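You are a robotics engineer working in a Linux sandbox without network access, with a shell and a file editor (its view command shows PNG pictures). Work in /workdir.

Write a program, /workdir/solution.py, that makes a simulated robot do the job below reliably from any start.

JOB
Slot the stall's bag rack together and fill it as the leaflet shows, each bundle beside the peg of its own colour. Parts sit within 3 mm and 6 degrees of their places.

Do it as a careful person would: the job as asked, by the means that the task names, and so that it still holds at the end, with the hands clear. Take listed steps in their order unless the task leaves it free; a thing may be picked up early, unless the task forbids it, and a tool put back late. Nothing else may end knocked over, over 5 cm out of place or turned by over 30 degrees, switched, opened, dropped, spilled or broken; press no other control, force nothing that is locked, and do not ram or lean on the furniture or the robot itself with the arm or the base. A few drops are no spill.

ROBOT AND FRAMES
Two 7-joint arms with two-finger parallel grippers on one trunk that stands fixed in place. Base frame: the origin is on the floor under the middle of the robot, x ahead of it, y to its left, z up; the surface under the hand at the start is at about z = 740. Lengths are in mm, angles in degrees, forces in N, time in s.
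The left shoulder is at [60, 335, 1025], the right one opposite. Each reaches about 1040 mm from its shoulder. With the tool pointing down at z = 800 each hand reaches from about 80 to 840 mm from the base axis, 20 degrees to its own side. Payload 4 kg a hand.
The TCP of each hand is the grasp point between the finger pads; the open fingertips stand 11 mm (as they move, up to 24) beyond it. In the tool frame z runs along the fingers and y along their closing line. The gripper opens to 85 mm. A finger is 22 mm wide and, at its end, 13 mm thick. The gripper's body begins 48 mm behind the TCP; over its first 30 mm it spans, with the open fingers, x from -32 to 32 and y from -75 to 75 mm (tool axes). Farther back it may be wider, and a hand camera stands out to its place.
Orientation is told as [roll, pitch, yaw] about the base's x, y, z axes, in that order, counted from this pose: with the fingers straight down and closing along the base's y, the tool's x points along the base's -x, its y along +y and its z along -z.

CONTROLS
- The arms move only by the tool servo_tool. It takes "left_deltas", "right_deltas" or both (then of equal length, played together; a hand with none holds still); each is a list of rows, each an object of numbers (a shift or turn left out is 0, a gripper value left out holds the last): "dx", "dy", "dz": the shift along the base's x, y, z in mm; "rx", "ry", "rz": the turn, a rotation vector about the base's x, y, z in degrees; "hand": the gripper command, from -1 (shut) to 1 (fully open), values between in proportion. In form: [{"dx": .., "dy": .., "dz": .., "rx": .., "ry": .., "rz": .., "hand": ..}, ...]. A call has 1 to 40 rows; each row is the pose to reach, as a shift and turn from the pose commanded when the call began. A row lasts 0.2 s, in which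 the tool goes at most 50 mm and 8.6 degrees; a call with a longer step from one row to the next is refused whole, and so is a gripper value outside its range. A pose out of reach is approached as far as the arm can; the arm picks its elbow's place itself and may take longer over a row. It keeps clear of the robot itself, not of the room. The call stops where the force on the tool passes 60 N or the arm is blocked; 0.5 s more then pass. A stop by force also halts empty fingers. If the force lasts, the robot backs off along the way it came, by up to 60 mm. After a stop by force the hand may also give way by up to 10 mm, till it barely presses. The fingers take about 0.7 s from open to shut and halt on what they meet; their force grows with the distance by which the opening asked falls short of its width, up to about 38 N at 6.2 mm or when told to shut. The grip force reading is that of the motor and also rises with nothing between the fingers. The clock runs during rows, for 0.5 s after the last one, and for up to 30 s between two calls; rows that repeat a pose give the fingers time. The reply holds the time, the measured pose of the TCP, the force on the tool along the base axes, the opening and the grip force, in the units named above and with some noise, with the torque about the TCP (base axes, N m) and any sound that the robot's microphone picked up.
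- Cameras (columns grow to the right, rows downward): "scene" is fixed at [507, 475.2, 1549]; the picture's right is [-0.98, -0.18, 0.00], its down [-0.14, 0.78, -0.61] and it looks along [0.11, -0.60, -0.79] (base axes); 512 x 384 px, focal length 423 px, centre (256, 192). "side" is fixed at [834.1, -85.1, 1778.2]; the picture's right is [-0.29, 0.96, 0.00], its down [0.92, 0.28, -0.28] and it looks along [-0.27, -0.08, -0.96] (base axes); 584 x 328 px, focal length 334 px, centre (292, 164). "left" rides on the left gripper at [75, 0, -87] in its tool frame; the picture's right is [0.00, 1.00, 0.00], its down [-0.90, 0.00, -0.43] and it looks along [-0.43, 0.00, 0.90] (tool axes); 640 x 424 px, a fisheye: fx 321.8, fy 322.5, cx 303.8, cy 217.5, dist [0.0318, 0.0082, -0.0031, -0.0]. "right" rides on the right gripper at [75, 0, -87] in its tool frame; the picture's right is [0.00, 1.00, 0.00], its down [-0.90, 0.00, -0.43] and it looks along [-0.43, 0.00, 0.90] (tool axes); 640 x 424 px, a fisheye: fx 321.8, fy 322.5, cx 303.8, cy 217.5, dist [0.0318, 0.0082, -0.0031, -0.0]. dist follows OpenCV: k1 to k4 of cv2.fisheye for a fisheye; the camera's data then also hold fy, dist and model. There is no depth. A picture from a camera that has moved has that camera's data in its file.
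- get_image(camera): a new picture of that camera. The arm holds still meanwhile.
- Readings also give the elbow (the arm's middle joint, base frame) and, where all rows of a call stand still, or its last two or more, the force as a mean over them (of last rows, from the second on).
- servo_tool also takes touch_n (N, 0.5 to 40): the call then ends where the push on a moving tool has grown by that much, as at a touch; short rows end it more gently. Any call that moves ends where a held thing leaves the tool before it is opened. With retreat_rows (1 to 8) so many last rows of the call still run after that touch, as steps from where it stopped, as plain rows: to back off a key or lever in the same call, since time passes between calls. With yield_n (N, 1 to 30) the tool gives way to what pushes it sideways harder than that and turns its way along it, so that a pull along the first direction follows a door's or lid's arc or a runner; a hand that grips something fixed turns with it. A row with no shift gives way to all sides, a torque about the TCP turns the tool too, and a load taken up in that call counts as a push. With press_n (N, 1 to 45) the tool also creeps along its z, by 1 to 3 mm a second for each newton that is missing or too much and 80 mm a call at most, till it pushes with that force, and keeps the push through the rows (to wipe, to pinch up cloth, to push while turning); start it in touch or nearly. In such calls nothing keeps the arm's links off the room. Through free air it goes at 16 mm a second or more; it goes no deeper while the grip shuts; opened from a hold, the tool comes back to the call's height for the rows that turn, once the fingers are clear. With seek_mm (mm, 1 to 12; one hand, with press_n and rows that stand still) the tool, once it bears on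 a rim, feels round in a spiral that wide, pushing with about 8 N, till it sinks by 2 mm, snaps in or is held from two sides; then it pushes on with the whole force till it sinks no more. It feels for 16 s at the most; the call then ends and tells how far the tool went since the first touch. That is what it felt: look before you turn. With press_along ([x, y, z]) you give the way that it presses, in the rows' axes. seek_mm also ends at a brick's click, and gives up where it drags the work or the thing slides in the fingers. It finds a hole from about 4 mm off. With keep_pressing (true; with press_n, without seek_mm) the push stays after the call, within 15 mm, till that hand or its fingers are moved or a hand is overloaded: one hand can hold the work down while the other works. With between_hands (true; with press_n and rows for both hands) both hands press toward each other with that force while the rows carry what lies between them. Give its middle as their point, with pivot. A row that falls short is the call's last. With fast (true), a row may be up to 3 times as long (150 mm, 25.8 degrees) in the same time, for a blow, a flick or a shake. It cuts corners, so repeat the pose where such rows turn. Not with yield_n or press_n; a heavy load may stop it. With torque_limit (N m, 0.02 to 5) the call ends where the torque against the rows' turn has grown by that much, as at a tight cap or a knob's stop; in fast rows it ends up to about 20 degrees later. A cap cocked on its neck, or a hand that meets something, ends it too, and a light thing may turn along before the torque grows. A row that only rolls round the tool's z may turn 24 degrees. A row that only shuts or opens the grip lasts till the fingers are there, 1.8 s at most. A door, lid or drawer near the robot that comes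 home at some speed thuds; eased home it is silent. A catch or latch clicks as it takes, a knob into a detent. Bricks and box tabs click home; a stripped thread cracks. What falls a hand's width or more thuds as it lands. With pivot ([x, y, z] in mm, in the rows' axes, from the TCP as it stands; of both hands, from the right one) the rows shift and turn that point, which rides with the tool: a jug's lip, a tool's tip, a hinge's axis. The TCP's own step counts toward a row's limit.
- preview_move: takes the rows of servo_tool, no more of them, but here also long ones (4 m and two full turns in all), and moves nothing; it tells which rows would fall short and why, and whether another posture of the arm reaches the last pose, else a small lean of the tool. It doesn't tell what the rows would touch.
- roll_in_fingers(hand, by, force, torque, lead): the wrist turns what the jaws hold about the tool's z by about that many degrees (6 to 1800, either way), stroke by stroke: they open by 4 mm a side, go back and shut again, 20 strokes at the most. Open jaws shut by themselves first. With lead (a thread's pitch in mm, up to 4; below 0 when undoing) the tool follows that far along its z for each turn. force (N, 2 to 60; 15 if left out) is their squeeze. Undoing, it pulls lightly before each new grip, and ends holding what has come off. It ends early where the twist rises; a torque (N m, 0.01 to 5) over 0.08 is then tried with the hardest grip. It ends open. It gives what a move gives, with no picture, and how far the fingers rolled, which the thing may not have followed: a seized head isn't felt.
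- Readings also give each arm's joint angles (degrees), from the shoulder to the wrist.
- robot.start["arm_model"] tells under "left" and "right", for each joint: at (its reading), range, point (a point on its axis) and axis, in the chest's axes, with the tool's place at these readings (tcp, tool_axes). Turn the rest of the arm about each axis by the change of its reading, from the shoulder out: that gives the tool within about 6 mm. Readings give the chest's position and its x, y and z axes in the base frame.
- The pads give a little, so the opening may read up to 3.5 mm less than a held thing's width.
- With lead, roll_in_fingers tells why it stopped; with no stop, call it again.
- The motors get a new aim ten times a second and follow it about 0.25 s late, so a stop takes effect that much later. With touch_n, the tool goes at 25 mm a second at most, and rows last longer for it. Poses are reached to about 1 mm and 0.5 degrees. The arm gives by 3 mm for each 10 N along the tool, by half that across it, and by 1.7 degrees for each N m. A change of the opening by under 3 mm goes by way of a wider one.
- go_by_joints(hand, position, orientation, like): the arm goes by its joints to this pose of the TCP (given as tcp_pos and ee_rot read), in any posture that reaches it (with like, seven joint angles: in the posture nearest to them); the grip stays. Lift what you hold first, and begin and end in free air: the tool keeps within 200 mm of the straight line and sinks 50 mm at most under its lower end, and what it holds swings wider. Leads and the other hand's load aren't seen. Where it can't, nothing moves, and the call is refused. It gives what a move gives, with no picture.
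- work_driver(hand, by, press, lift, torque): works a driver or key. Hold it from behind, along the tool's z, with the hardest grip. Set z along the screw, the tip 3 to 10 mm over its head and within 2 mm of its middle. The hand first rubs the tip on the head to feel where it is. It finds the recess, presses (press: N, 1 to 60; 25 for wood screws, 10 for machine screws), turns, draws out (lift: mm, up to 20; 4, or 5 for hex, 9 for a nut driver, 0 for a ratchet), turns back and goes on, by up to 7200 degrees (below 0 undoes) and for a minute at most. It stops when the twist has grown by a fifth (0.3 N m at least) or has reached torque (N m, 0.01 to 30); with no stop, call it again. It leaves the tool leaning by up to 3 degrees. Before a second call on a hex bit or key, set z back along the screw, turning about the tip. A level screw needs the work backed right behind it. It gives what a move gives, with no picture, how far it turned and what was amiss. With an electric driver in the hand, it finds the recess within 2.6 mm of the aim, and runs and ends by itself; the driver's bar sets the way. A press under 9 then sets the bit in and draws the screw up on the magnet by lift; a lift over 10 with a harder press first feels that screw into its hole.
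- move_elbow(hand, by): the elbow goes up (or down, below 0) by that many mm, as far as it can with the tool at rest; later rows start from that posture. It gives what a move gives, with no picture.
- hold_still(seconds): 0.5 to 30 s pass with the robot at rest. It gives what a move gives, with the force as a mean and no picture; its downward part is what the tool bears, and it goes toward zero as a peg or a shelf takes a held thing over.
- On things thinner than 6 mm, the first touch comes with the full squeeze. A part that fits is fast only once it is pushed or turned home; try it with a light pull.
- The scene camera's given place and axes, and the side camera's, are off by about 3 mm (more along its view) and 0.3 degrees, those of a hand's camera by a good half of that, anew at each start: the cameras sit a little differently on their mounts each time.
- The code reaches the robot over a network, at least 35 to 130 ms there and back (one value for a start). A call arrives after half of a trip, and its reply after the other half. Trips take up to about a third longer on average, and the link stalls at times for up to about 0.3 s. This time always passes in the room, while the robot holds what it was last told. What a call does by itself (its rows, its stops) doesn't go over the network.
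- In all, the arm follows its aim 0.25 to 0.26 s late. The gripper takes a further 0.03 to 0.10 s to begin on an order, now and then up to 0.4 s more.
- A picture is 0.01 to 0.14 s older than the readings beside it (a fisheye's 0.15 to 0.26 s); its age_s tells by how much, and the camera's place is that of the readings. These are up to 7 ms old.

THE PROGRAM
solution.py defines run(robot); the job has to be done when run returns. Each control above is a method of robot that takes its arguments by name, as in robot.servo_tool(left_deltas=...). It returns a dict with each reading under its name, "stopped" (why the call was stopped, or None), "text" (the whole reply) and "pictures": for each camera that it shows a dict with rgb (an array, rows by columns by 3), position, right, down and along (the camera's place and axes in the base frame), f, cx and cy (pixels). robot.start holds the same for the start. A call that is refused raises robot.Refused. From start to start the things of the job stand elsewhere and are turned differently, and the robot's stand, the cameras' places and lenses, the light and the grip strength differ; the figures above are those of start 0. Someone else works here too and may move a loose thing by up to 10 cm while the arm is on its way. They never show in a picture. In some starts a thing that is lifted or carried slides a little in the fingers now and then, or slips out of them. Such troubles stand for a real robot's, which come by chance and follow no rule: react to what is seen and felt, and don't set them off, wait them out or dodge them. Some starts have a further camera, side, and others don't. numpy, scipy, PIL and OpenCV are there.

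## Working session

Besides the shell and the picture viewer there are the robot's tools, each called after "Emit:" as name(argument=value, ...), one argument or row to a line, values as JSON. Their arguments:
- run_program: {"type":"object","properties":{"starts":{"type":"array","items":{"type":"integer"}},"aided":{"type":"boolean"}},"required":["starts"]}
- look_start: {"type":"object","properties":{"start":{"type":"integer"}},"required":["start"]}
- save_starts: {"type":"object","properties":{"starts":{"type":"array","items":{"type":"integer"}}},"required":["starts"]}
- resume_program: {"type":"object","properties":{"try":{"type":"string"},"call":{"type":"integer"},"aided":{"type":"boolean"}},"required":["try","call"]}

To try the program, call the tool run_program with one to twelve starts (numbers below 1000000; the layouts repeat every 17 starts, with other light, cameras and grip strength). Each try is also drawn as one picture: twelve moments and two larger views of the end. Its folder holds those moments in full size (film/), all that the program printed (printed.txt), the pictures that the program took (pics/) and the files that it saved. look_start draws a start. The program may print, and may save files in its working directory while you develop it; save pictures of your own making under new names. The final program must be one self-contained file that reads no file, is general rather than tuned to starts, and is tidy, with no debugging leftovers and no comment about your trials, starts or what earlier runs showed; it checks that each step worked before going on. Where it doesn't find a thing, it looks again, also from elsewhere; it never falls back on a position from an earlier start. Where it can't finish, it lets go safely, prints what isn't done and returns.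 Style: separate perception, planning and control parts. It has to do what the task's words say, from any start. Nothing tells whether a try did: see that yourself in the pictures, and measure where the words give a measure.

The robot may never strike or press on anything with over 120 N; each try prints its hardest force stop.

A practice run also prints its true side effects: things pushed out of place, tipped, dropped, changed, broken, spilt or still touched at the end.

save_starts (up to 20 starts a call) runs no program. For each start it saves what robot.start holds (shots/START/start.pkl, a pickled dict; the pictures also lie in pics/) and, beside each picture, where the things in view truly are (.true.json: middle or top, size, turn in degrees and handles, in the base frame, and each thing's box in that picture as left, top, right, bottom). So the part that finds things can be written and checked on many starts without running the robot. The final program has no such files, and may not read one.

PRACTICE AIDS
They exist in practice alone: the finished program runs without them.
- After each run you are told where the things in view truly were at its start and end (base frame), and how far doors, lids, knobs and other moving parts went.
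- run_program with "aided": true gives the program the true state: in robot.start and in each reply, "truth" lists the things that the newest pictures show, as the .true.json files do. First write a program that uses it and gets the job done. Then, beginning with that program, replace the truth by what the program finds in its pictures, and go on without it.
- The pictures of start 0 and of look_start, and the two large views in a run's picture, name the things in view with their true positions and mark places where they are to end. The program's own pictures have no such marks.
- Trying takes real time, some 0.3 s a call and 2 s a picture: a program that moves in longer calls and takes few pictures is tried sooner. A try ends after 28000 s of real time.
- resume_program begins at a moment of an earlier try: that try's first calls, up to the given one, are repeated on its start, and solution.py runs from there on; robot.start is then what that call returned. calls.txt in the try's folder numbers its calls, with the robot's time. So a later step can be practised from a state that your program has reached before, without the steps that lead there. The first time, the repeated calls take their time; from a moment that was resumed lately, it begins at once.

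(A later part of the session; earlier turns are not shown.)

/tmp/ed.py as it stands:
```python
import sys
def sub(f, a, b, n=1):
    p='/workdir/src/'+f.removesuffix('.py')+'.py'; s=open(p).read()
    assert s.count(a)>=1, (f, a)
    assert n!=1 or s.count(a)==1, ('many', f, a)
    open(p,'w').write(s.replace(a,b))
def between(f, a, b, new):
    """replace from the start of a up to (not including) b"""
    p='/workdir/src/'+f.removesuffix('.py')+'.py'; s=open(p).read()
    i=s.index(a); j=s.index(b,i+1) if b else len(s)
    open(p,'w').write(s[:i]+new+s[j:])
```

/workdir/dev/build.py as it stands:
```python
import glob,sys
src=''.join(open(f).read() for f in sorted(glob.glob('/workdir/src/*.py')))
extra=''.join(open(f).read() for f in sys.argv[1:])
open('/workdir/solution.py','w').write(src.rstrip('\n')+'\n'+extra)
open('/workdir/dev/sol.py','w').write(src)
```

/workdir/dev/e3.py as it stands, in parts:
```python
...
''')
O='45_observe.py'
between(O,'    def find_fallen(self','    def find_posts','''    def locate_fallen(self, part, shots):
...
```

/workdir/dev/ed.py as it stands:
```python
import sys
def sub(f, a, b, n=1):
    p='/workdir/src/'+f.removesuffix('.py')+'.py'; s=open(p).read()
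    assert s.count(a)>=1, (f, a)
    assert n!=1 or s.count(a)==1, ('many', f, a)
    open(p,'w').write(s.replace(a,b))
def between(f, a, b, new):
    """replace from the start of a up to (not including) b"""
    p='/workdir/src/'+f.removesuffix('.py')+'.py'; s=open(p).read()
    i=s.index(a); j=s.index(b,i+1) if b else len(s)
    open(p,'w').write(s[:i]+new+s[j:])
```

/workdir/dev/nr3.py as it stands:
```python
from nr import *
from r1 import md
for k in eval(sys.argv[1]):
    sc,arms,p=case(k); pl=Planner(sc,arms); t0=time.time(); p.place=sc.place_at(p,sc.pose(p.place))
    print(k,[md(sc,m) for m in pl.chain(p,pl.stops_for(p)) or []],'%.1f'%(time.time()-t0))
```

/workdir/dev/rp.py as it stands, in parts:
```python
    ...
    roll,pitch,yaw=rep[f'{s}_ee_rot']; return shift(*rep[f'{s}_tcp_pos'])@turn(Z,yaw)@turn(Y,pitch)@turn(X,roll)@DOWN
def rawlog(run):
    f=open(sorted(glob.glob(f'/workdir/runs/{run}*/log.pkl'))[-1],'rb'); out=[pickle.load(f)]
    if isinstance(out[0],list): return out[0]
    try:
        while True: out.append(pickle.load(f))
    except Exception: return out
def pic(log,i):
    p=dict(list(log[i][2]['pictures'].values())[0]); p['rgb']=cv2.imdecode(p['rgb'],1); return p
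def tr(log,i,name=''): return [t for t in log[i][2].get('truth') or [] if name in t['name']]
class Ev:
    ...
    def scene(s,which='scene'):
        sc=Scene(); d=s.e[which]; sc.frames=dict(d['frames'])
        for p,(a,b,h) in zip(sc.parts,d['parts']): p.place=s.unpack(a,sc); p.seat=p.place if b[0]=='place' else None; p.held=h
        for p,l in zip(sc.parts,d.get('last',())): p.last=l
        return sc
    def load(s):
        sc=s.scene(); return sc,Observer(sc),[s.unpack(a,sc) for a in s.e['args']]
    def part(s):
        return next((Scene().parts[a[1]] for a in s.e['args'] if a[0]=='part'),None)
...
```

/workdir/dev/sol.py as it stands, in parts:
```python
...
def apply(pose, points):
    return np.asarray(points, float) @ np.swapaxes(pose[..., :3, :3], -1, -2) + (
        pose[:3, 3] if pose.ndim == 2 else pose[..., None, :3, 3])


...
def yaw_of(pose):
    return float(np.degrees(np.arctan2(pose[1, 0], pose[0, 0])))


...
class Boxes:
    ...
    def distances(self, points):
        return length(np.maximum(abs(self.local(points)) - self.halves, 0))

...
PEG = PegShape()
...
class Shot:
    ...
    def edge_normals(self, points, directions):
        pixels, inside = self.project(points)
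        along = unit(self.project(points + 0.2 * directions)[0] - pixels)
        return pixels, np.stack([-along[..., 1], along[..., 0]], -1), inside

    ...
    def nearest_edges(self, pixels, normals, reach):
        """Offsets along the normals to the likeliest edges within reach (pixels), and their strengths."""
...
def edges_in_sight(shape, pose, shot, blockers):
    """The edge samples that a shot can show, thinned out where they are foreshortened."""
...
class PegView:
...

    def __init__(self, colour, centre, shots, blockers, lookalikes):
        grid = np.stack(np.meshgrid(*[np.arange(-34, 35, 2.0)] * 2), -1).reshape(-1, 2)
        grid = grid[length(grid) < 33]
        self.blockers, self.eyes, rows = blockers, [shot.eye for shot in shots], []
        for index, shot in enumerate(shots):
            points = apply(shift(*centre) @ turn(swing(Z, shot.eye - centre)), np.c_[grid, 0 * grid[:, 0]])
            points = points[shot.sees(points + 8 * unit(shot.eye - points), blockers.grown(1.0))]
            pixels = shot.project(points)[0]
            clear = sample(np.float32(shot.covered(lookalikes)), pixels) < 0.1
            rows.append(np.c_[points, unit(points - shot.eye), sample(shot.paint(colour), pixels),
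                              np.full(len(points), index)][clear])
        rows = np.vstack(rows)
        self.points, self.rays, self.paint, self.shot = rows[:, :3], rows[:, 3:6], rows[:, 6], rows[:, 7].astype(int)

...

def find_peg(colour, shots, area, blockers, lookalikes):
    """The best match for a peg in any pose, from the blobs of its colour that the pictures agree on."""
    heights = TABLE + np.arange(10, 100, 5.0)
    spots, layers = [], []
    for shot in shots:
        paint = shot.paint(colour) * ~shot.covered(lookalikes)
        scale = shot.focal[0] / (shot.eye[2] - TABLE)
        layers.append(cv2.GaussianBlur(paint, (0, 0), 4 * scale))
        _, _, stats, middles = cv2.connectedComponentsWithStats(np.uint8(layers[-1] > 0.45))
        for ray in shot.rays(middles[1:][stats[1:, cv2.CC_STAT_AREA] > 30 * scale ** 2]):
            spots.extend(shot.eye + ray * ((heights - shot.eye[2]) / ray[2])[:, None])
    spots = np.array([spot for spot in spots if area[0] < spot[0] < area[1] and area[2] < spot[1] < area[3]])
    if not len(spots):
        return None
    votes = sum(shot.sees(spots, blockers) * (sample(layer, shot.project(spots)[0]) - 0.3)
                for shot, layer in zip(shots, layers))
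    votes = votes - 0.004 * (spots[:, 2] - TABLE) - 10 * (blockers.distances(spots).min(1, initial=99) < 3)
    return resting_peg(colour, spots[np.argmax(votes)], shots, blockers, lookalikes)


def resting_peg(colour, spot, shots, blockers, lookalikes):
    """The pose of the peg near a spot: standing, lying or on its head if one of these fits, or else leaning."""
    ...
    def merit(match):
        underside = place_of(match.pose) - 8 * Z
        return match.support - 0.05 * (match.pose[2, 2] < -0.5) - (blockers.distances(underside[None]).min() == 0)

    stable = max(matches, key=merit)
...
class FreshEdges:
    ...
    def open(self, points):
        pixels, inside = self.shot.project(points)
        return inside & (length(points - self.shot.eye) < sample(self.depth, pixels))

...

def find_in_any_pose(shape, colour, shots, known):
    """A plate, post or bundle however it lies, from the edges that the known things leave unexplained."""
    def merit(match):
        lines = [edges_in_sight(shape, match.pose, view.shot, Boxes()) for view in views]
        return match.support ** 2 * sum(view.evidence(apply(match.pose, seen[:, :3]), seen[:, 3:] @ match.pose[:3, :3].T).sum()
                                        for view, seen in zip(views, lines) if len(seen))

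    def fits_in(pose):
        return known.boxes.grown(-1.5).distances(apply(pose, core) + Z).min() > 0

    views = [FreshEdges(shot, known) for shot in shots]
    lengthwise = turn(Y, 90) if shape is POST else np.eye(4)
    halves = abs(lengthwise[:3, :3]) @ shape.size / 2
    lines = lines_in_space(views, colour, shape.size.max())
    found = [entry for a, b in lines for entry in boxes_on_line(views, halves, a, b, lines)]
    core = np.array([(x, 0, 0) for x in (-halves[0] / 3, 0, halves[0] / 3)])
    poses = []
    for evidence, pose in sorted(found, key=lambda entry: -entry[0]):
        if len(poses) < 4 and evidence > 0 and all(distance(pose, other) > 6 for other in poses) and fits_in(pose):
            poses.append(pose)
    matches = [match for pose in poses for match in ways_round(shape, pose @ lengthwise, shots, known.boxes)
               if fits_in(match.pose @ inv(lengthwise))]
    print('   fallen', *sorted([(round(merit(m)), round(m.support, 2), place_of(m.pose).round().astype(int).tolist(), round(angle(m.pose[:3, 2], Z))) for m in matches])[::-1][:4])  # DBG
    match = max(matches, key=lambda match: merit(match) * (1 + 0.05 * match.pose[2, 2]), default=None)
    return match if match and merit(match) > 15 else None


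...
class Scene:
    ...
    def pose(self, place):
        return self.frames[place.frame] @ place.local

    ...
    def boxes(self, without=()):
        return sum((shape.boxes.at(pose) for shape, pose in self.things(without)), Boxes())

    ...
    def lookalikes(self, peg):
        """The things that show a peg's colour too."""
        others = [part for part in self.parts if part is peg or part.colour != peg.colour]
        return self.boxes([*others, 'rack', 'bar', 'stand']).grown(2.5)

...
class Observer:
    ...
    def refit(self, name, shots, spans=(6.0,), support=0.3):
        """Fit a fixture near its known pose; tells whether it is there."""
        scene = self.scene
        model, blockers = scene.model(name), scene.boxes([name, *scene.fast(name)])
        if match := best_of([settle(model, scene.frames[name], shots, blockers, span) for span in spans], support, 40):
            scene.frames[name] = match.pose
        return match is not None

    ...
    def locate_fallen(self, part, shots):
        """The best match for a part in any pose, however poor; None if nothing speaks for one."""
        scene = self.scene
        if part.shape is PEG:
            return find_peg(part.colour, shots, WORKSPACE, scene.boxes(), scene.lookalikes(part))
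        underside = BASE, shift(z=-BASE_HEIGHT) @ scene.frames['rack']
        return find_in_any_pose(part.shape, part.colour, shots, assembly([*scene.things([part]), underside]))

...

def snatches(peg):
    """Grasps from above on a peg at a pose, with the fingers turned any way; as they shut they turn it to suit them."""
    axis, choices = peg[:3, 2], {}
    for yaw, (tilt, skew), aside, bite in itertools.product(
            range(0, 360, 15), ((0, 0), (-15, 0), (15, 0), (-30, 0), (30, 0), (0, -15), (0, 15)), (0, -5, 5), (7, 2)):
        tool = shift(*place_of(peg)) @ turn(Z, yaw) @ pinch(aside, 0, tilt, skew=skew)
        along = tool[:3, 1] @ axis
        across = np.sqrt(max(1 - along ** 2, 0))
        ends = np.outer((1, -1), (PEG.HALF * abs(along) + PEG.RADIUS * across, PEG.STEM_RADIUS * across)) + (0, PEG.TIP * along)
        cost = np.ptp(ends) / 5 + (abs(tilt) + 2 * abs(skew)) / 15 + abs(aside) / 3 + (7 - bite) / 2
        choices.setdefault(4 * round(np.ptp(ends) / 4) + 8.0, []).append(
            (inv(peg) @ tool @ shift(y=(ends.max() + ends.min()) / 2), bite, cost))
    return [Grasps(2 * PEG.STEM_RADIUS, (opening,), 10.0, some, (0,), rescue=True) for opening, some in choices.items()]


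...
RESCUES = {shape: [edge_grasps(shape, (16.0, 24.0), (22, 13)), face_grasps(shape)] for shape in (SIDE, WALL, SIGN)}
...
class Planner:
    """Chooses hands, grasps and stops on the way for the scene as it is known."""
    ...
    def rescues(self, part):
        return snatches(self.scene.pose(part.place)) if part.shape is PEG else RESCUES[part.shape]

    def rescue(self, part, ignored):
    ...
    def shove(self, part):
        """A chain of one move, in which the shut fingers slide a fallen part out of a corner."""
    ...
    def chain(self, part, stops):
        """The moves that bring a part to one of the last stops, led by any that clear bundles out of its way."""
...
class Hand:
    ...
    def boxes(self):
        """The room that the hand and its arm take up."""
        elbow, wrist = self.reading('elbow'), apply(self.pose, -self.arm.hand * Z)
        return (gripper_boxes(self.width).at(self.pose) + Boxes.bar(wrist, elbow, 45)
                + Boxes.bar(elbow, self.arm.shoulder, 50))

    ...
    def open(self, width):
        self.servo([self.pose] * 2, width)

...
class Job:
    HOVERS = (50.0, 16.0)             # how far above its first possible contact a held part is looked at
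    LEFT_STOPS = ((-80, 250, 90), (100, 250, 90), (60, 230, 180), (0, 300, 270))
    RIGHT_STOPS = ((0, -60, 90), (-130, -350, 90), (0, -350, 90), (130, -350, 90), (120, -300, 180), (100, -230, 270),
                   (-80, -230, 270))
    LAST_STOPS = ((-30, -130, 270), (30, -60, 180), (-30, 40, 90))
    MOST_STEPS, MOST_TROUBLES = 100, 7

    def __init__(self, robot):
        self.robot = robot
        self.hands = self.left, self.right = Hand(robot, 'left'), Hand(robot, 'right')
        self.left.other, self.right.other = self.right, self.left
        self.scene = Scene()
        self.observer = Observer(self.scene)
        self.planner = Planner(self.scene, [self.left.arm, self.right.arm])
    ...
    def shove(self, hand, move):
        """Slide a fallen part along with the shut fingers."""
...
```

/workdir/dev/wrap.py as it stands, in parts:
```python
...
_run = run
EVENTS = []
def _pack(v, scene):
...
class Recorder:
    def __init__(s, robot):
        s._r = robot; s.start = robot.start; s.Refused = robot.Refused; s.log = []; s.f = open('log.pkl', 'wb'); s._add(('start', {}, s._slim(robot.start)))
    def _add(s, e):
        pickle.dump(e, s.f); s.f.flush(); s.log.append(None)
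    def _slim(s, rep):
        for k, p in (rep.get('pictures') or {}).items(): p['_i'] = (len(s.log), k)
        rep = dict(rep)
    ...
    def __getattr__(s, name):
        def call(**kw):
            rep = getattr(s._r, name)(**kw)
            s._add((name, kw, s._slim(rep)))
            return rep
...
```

```bash
cd /workdir/dev; python3 - <<'E'
from ed import *
sub('55_plan',"""def snatches(peg):""","""def snatches(peg, rack):""")
sub('55_plan',"""    for yaw, (tilt, skew), aside, bite in itertools.product(
            range(0, 360, 15), ((0, 0), (-15, 0), (15, 0), (-30, 0), (30, 0), (0, -15), (0, 15)), (0, -5, 5), (7, 2)):
""","""    stances = [(0, 0, aside) for aside in np.arange(-9, 10, 1.5)] + [
        (*lean, aside) for lean in ((-15, 0), (15, 0), (-30, 0), (30, 0), (0, -15), (0, 15)) for aside in (0, -5, 5)]
    for yaw, (tilt, skew, aside), bite in itertools.product(yaw_of(rack) + np.arange(0, 360, 15), stances, (7, 2)):
""")
sub('55_plan',"""        return snatches(self.scene.pose(part.place)) if part.shape is PEG else RESCUES[part.shape]
""","""        scene = self.scene
        return snatches(scene.pose(part.place), scene.frames['rack']) if part.shape is PEG else RESCUES[part.shape]
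""")
sub('70_job',"MOST_STEPS, MOST_TROUBLES = 100, 7","MOST_STEPS, MOST_TROUBLES = 80, 7")
# pegs that have fallen do not stand on their tips
sub('35_find',"def find_peg(colour, shots, area, blockers, lookalikes):","def find_peg(colour, shots, area, blockers, lookalikes, fallen):")
sub('35_find',"shots, blockers, lookalikes)\n\n\ndef resting_peg(colour, spot, shots, blockers, lookalikes):","shots, blockers, lookalikes, fallen)\n\n\ndef resting_peg(colour, spot, shots, blockers, lookalikes, fallen):")
sub('35_find',"""        return match.support - 0.05 * (match.pose[2, 2] < -0.5) - (blockers.distances(underside[None]).min() == 0)
""","""        unlikely = match.pose[2, 2] > 0.5 if fallen else match.pose[2, 2] < -0.5
        return match.support - 0.05 * unlikely - (blockers.distances(underside[None]).min() == 0)
""")
sub('45_observe',"scene.boxes(), scene.lookalikes(part))\n        underside","scene.boxes(), scene.lookalikes(part), part.last is not None)\n        underside")
sub('37_fallen',"def find_in_any_pose(",'''def slot_evidence(shape, pose, shots, blockers):
    """How far the pictures speak for those of a part's edges that tell which way round it is."""
    total = 0.0
    for shot in shots:
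        lines = edges_in_sight(shape, pose, shot, blockers)
        lines = lines[(abs(lines[:, :3]) > shape.size / 2 - 0.01).sum(1) < 2]
        if len(lines):
            pixels, normals, _ = shot.edge_normals(apply(pose, lines[:, :3]), lines[:, 3:] @ pose[:3, :3].T)
            total += np.sum(shot.nearest_edges(pixels, normals, 1.5)[1] - 0.3)
    return total


def find_in_any_pose(''')
s=open('wrap.py').read()
s=s.replace("s.f = open('log.pkl', 'wb');","s.n = 0; s.f = open('log00.pkl', 'wb');")
s=s.replace("s.log.append(None)\n","s.log.append(None)\n        if s.f.tell() > 30e6: s.n += 1; s.f = open('log%02d.pkl' % s.n, 'wb')\n")
s=s.replace("            rep = getattr(s._r, name)(**kw)\n","            if len(s.log) > CAP[0]: CAP[0] += 40; raise RuntimeError('STOP')\n            rep = getattr(s._r, name)(**kw)\n").replace("EVENTS = []","EVENTS = []; CAP = [1400]")
open('wrap.py','w').write(s)
s=open('rp.py').read()
i=s.index('def rawlog'); j=s.index('def pic(')
s=s[:i]+'''def rawlog(run):
    out=[]
    for name in sorted(glob.glob(sorted(glob.glob(f'/workdir/runs/{run}*'))[-1]+'/log*.pkl')):
        f=open(name,'rb')
        try:
            while True: out.append(pickle.load(f))
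        except Exception: pass
    return out
'''+s[j:]
open('rp.py','w').write(s)
E
cat > plan3.py <<'E'
PLANS = [[('wall', 4, .55), ('peg', 1, .6), ('post', 1, .8)],
         [('side', 1, .5), ('peg', 3, .75), ('sign', 0, .7)],
         [('wall', 1, .35), ('peg', 0, .5), ('post', 0, .6)],
         [('side', 0, .3), ('peg', 2, .85), ('post', 1, .4)],
         [('wall', 2, .7), ('peg', 2, .35), ('sign', 0, .4)],
         [('wall', 0, .5), ('peg', 1, .9), ('post', 0, .85)],
         [('side', 1, .75), ('peg', 3, .55), ('sign', 0, .9)]]
_next = Planner.next_move; SHOVED = []
def next_move(self):
    for p in self.scene.parts:
        if p.place and not p.seat and p.last is not None and p not in SHOVED and DROP.get('slot', 0) % 7 < 5 and len(SHOVED) < 2:
            SHOVED.append(p); global nudges; keep = nudges; want = (DROP.get('slot', 0) + len(SHOVED)) % 2 == 0
            nudges = lambda shape, pose, way, others, drag: keep(shape, pose, way, others, drag)[:999 * (drag == want)]
            try: chain = self.shove(p)
            finally: nudges = keep
            print('FORCED SHOVE', p, 'drag' if want else 'push', bool(chain))
            if chain: return chain[0]
    return _next(self)
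Planner.next_move = next_move
E
python3 build.py; OMP_NUM_THREADS=1 python3 nr3.py "[2,3,4,8]"; cat fake.py | head -60
```

```text
2 ['purple peg right w8 c106 pad[ 0  0 -3] z[ 0. -0.  1.] y[-1. -0.  0.] lean 0 o28'] 3.1
3 ['purple peg right w8 c112 pad[-3 -4 -6] z[1. 0. 0.] y[ 0.  -0.1 -1. ] lean 0 o44'] 1.1
4 ['orange peg right w8 c109 pad[-3 -2 -6] z[ 1.  0. -0.] y[-0.  -0.3 -1. ] lean 0 o44'] 1.0
8 ['green peg right w8 c108 pad[ 0  6 -3] z[0. 0. 1.] y[-1. -0.  0.] lean 0 o28'] 1.7
from r1 import *
from scipy.spatial.transform import Rotation as R
import builtins, traceback
class Fake:
    class Refused(Exception): pass
    def __init__(s):
        am=eval(open('arm_model0.txt').read()); s.arms={k:Arm(k,am[k],np.array([0,0,1025.])) for k in('left','right')}
        s.pose={k:a.parked() for k,a in s.arms.items()}; s.w={'left':85.,'right':85.}; s.t=0; s.grab={'left':0,'right':0}; s.spin={k:float(a.posture(s.pose[k])[2]) for k,a in s.arms.items()}
        s.start=s.rep(); s.start['arm_model']=am; s.start['chest position']=[0,0,1025.]; s.minm=99
    def rep(s):
        r=dict(t=round(s.t,1),stopped=None,pictures={})
        for k,a in s.arms.items():
            p=s.pose[k]; r[k+'_tcp_pos']=place_of(p).tolist(); r[k+'_ee_rot']=R.from_matrix((p@DOWN)[:3,:3]).as_euler('xyz',degrees=True).tolist(); r[k+'_width']=s.w[k]; r[k+'_wrist_force']=[0,0,0]
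            w,b,sp,f=a.posture(p); r[k+'_elbow']=(w-f).tolist(); r[k+'_joint angles']=[0,20,0,90,0,b,-a.sign*s.spin[k]]
        return r
    def servo_tool(s,left_deltas=None,right_deltas=None,**o):
        for k,rows in (('left',left_deltas),('right',right_deltas)):
            if not rows: continue
            assert 1<=len(rows)<=40; p0=s.pose[k]; last=p0; a=s.arms[k]
            for r in rows:
                p=turn([r.get('rx',0),r.get('ry',0),r.get('rz',0)])@p0; p[:3,3]=place_of(p0)+[r.get('dx',0),r.get('dy',0),r.get('dz',0)]
                assert distance(p,last)<=50.01 and turned_between(np.array([p,last]))[0]<=8.61,'long row'
                last=p; s.spin[k]+=wrap(float(a.posture(p)[2])-s.spin[k]); s.minm=min(s.minm,a.margin(p,strict=False),170-abs(s.spin[k]))
                if 'hand' in r: s.w[k]=max((r['hand']+1)*42.5,s.grab[k] if r['hand']<-.99 else 0)
            s.pose[k]=last
        s.t+=0.5+0.2*len(left_deltas or right_deltas); return s.rep()
def _gbj(s,hand,position,orientation,like):
    p=np.eye(4); p[:3,:3]=R.from_euler('xyz',orientation,degrees=True).as_matrix(); p=p@DOWN; p[:3,3]=position; s.pose[hand]=p; s.spin[hand]=float(s.arms[hand].posture(p)[2]); builtins.print('      (by joints)'); return s.rep()
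Fake.go_by_joints=_gbj
def fakejob(sc):
    rb=Fake(); job=Job(rb); job.scene=sc; job.observer=Observer(sc); job.planner=Planner(sc,[job.left.arm,job.right.arm]); ob=job.observer
    Hand.look=lambda self:None
    ob.confirm=lambda *a:True; ob.in_hand=lambda p,t,g,s:g; ob.register=lambda n,s,h:s
    ob.examine=lambda p,t,g,s: g@turn(X,180) if p.shape is BUNDLE and g[2,2]>0 else g
    def cp(part,place,shots,**k):
        part.place=place; part.seat=place if any(distance(sc.pose(s),sc.pose(place))<1 for s in seats_for(part)) else None; return True
    ob.check_place=cp
    def lower(hand,goal,target,option): return hand.glide(shift(z=option.drop)@goal)
    job.lower=lower
    job.sound=lambda hand,goal,g: hand.glide(goal)
    return job,rb
def play(job,rb,until,most=8,verbose=True):
    sol.print=lambda *a:None; out=[]; sc=job.scene; fails=0
    for _ in range(most):
        if until(): return True,out
        def make(m):
            out.append(md(sc,m)); rb.grab[m.arm.side]=getattr(m,'width',0); Job.make(job,m)
        job.make=make; rb.minm=99
        try: job.step([])
        except Setback as e:
            out.append('  SETBACK '+str(e))
            if 'no way was' in str(e): break
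        if rb.minm<0: out.append('  MARGIN %.0f'%rb.minm)
    return until(),out
if __name__=='__main__':
  for n in eval(sys.argv[1]):
    try: sc,arms=fallscene(n)
    except FileNotFoundError: continue
    for p in sc.parts:
        if not p.place: p.place=p.seat=Place('table',shift(2000,2000+200*sc.parts.index(p),800))
```

```bash
cd /workdir; ls; ls dev; wc -l src/*.py; cat dev/build.py; cat dev/plan3.py; cat dev/drop.py; cat dev/wrap.py; df -h /workdir /tmp | cat
```

```text
dev
pics
runs
shots
solution.py
src
start0
tt.py
v
arm_model0.txt
b1.py
b2.py
ba.py
ba2.py
ba3.py
build.py
d.sh
d1.py
d2.py
dbg.py
drop.py
e1.py
e2.py
e3.py
e4.py
e5.py
e6.py
e7.py
e8.py
ed.py
f1.py
f2.py
f3.py
f4.py
fake.py
fall0.pkl
fall1.pkl
fall10.pkl
fall11.pkl
fall12.pkl
fall13.pkl
fall15.pkl
fall16.pkl
fall2.pkl
fall3.pkl
fall4.pkl
fall5.pkl
fall6.pkl
fall7.pkl
fall8.pkl
fall9.pkl
g1.py
g2.py
g3.py
g4.py
g5.py
g6.py
g7.py
jb.py
k1.py
k10.py
k11.py
k12.py
k13.py
k2.py
k3.py
k4.py
k5.py
k6.py
k7.py
k8.py
k9.py
keep
lay0.pkl
lay1.pkl
lay10.pkl
lay11.pkl
lay12.pkl
lay13.pkl
lay14.pkl
lay15.pkl
lay16.pkl
lay2.pkl
lay3.pkl
lay4.pkl
lay5.pkl
lay6.pkl
lay7.pkl
lay8.pkl
lay9.pkl
lib0.py
mkev.py
mkset.py
moved.py
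n.py
nr.py
nr2.py
nr3.py
nr4.py
o1.py
o2.py
o3.py
o4.py
o5.py
o6.py
p1.py
plan1.py
plan2.py
plan3.py
q0.py
q1.py
q2.py
q3.py
q4.py
q5.py
r1.py
r2.py
r3.py
r4.py
r5.py
r6.py
rp.py
run_survey.py
s2.py
s3.py
slides.py
sol.py
sol_010.py
src_bak1
src_bak2
src_bak3
sv.py
t1.py
t2.py
t3.py
t4.py
v1.py
vw.py
w1.py
w2.py
w3.py
w4.py
w5.py
wrap.py
x1.py
    18 src/00_head.py
   155 src/10_geom.py
   199 src/20_shapes.py
   218 src/30_vision.py
   292 src/35_find.py
   154 src/37_fallen.py
   159 src/40_scene.py
   219 src/45_observe.py
   107 src/50_reach.py
   607 src/55_plan.py
   143 src/60_control.py
   449 src/70_job.py
  2720 total
import glob,sys
src=''.join(open(f).read() for f in sorted(glob.glob('/workdir/src/*.py')))
extra=''.join(open(f).read() for f in sys.argv[1:])
open('/workdir/solution.py','w').write(src.rstrip('\n')+'\n'+extra)
open('/workdir/dev/sol.py','w').write(src)
PLANS = [[('wall', 4, .55), ('peg', 1, .6), ('post', 1, .8)],
         [('side', 1, .5), ('peg', 3, .75), ('sign', 0, .7)],
         [('wall', 1, .35), ('peg', 0, .5), ('post', 0, .6)],
         [('side', 0, .3), ('peg', 2, .85), ('post', 1, .4)],
         [('wall', 2, .7), ('peg', 2, .35), ('sign', 0, .4)],
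         [('wall', 0, .5), ('peg', 1, .9), ('post', 0, .85)],
         [('side', 1, .75), ('peg', 3, .55), ('sign', 0, .9)]]
_next = Planner.next_move; SHOVED = []
def next_move(self):
    for p in self.scene.parts:
        if p.place and not p.seat and p.last is not None and p not in SHOVED and DROP.get('slot', 0) % 7 < 5 and len(SHOVED) < 2:
            SHOVED.append(p); global nudges; keep = nudges; want = (DROP.get('slot', 0) + len(SHOVED)) % 2 == 0
            nudges = lambda shape, pose, way, others, drag: keep(shape, pose, way, others, drag)[:999 * (drag == want)]
            try: chain = self.shove(p)
            finally: nudges = keep
            print('FORCED SHOVE', p, 'drag' if want else 'push', bool(chain))
            if chain: return chain[0]
    return _next(self)
Planner.next_move = next_move


import os, random, resource
def _slot():
    try:
        os.makedirs('/tmp/slots', exist_ok=True)
        for i in range(100):
            try: os.mkdir(f'/tmp/slots/{i}'); return i
            except FileExistsError: pass
    except Exception: pass
    return random.randrange(100)
DROP = dict(plan=None, done=0, armed=None)
_pick, _servo = Job.pick, Hand.servo
def pick(self, hand, move):
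    DROP['armed'] = None
    _pick(self, hand, move)
    if DROP['plan'] is None:
        DROP['slot'] = _slot(); DROP['plan'] = list(PLANS[DROP['slot'] % len(PLANS)]); print('PLAN', DROP['slot'], DROP['plan'])
    part = move.part; n = sum(bool(p.seat) for p in self.scene.all(part.shape))
    for item in DROP['plan']:
        if item[0] == part.shape.name and n >= item[1] and move.target and any(distance(self.scene.pose(s), self.scene.pose(move.target)) < 1 for s in seats_for(part)):
            DROP['plan'].remove(item); DROP['armed'] = [hand, item[2]]; break
Job.pick = pick
_follow = Hand.follow
def servo(self, poses, opening=None, **options):
    a = DROP['armed']
    if a and a[0] is self and self.part and a[1] >= 1000:
        a[1] -= 1000
        if a[1] < len(poses):
            DROP['armed'] = None; k = a[1]; poses = poses[:k + 3]; start = self.pose; rows = []
            for j, pose in enumerate(poses):
                six = np.r_[place_of(pose) - place_of(start), untwist(pose @ inv(start))[3:]]
                rows.append(dict(zip(('dx', 'dy', 'dz', 'rx', 'ry', 'rz'), np.round(six, 3).tolist())))
                if j >= k: rows[-1]['hand'] = float(min(1, (self.width + 8) / 42.5 - 1))
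            self.readings = self.other.readings = self.robot.servo_tool(**{f'{self.side}_deltas': rows})
            self.pose = self.measured(); self.gain = 1.0
            _servo(self, [self.pose] * 2, 0.0)
            print('DROPPED', self.part, 'row', k)
            return False
        a[1] += 1000 - len(poses)
    return _servo(self, poses, opening, **options)
def follow(self, legs, opening=None, mm=40.0, degrees=7.0, **options):
    a = DROP['armed']
    if a and a[0] is self and self.part and a[1] < 1000 and len(legs) == 3:
        n = 0; last = self.pose
        for leg in legs:
            if distance(last, leg[-1]) > 0.05: n += len(resample(np.array([last, *leg]), mm, degrees)) + 1; last = leg[-1]
        a[1] = 1000 + min(int(a[1] * n), n - 1)
    return _follow(self, legs, opening, mm, degrees, **options)
Hand.servo, Hand.follow = servo, follow
_run2 = run
def run(robot):
    _run2(robot)
    import builtins; builtins.print('rss', resource.getrusage(resource.RUSAGE_SELF).ru_maxrss // 1024)


import pickle, traceback, time
np.set_printoptions(precision=2, suppress=True, linewidth=200)
_run = run
EVENTS = []; CAP = [1400]
def _pack(v, scene):
    if isinstance(v, Shot): return ('shot', v._i, v.pose, v.robot_boxes.poses, v.robot_boxes.halves)
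    if isinstance(v, Part): return ('part', scene.parts.index(v))
    if isinstance(v, Boxes): return ('boxes', v.poses, v.halves)
    if isinstance(v, Place): return ('place', dict(v.__dict__))
    if isinstance(v, Match): return ('match', dict(v.__dict__))
    if isinstance(v, Shape): return ('shape', v.name)
    if isinstance(v, list): return ('list', [_pack(x, scene) for x in v])
    return ('raw', copy.deepcopy(v))
def _snap(scene):
    return dict(frames=dict(scene.frames), parts=[(_pack(p.place, scene), _pack(p.seat, scene), p.held) for p in scene.parts], last=[p.last for p in scene.parts])
def _spy(index):
    init = Shot.__init__
    def shot_init(self, picture, *a, **k):
        init(self, picture, *a, **k); self._i = picture.get('_i')
    Shot.__init__ = shot_init
    depth = [0]
    for name, f in list(vars(Observer).items()):
        if callable(f) and not name.startswith('_'):
            def g(self, *a, _f=f, _n=name, **k):
                e = None
                if depth[0] == 0:
                    e = dict(i=index(), name=_n, args=[_pack(x, self.scene) for x in a], kw={n: _pack(x, self.scene) for n, x in k.items()}, scene=_snap(self.scene))
                    EVENTS.append(e)
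                depth[0] += 1
                try: r = _f(self, *a, **k)
                finally: depth[0] -= 1
                if e: e['after'] = _snap(self.scene)
                return r
            setattr(Observer, name, g)
class Recorder:
    def __init__(s, robot):
        s._r = robot; s.start = robot.start; s.Refused = robot.Refused; s.log = []; s.n = 0; s.f = open('log00.pkl', 'wb'); s._add(('start', {}, s._slim(robot.start)))
    def _add(s, e):
        pickle.dump(e, s.f); s.f.flush(); s.log.append(None)
        if s.f.tell() > 30e6: s.n += 1; s.f = open('log%02d.pkl' % s.n, 'wb')
    def _slim(s, rep):
        for k, p in (rep.get('pictures') or {}).items(): p['_i'] = (len(s.log), k)
        rep = dict(rep)
        if rep.get('pictures'):
            rep['pictures'] = {k: dict(p, rgb=cv2.imencode('.png', np.asarray(p['rgb'], np.uint8), [cv2.IMWRITE_PNG_COMPRESSION, 1])[1]) for k, p in rep['pictures'].items()}
        return rep
    def __getattr__(s, name):
        def call(**kw):
            if len(s.log) > CAP[0]: CAP[0] += 40; raise RuntimeError('STOP')
            rep = getattr(s._r, name)(**kw)
            s._add((name, kw, s._slim(rep)))
            return rep
        return call
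def run(robot):
    import builtins
    rec = Recorder(robot); out = open('dbg.txt', 'w')
    _spy(lambda: len(rec.log) - 1)
    def pr(*a, **k):
        builtins.print('[%d]' % (len(rec.log) - 1), *a, file=out, flush=True)
        if not str(a[0]).startswith(('  ', 'MOVE', 'missing')): builtins.print(*a)
    globals()['print'] = pr
    t0 = time.time()
    try:
        _run(rec)
    except Exception:
        pr('CRASH', traceback.format_exc()[-900:])
    finally:
        pr('real', round(time.time() - t0), 'cpu', round(time.process_time()), 'calls', len(rec.log))
        pickle.dump(EVENTS, open('events.pkl', 'wb'))
Filesystem      Size  Used Avail Use% Mounted on
/dev/vda        252G  2.5G   79G   3% /
/dev/vda        252G  2.5G   79G   3% /
```

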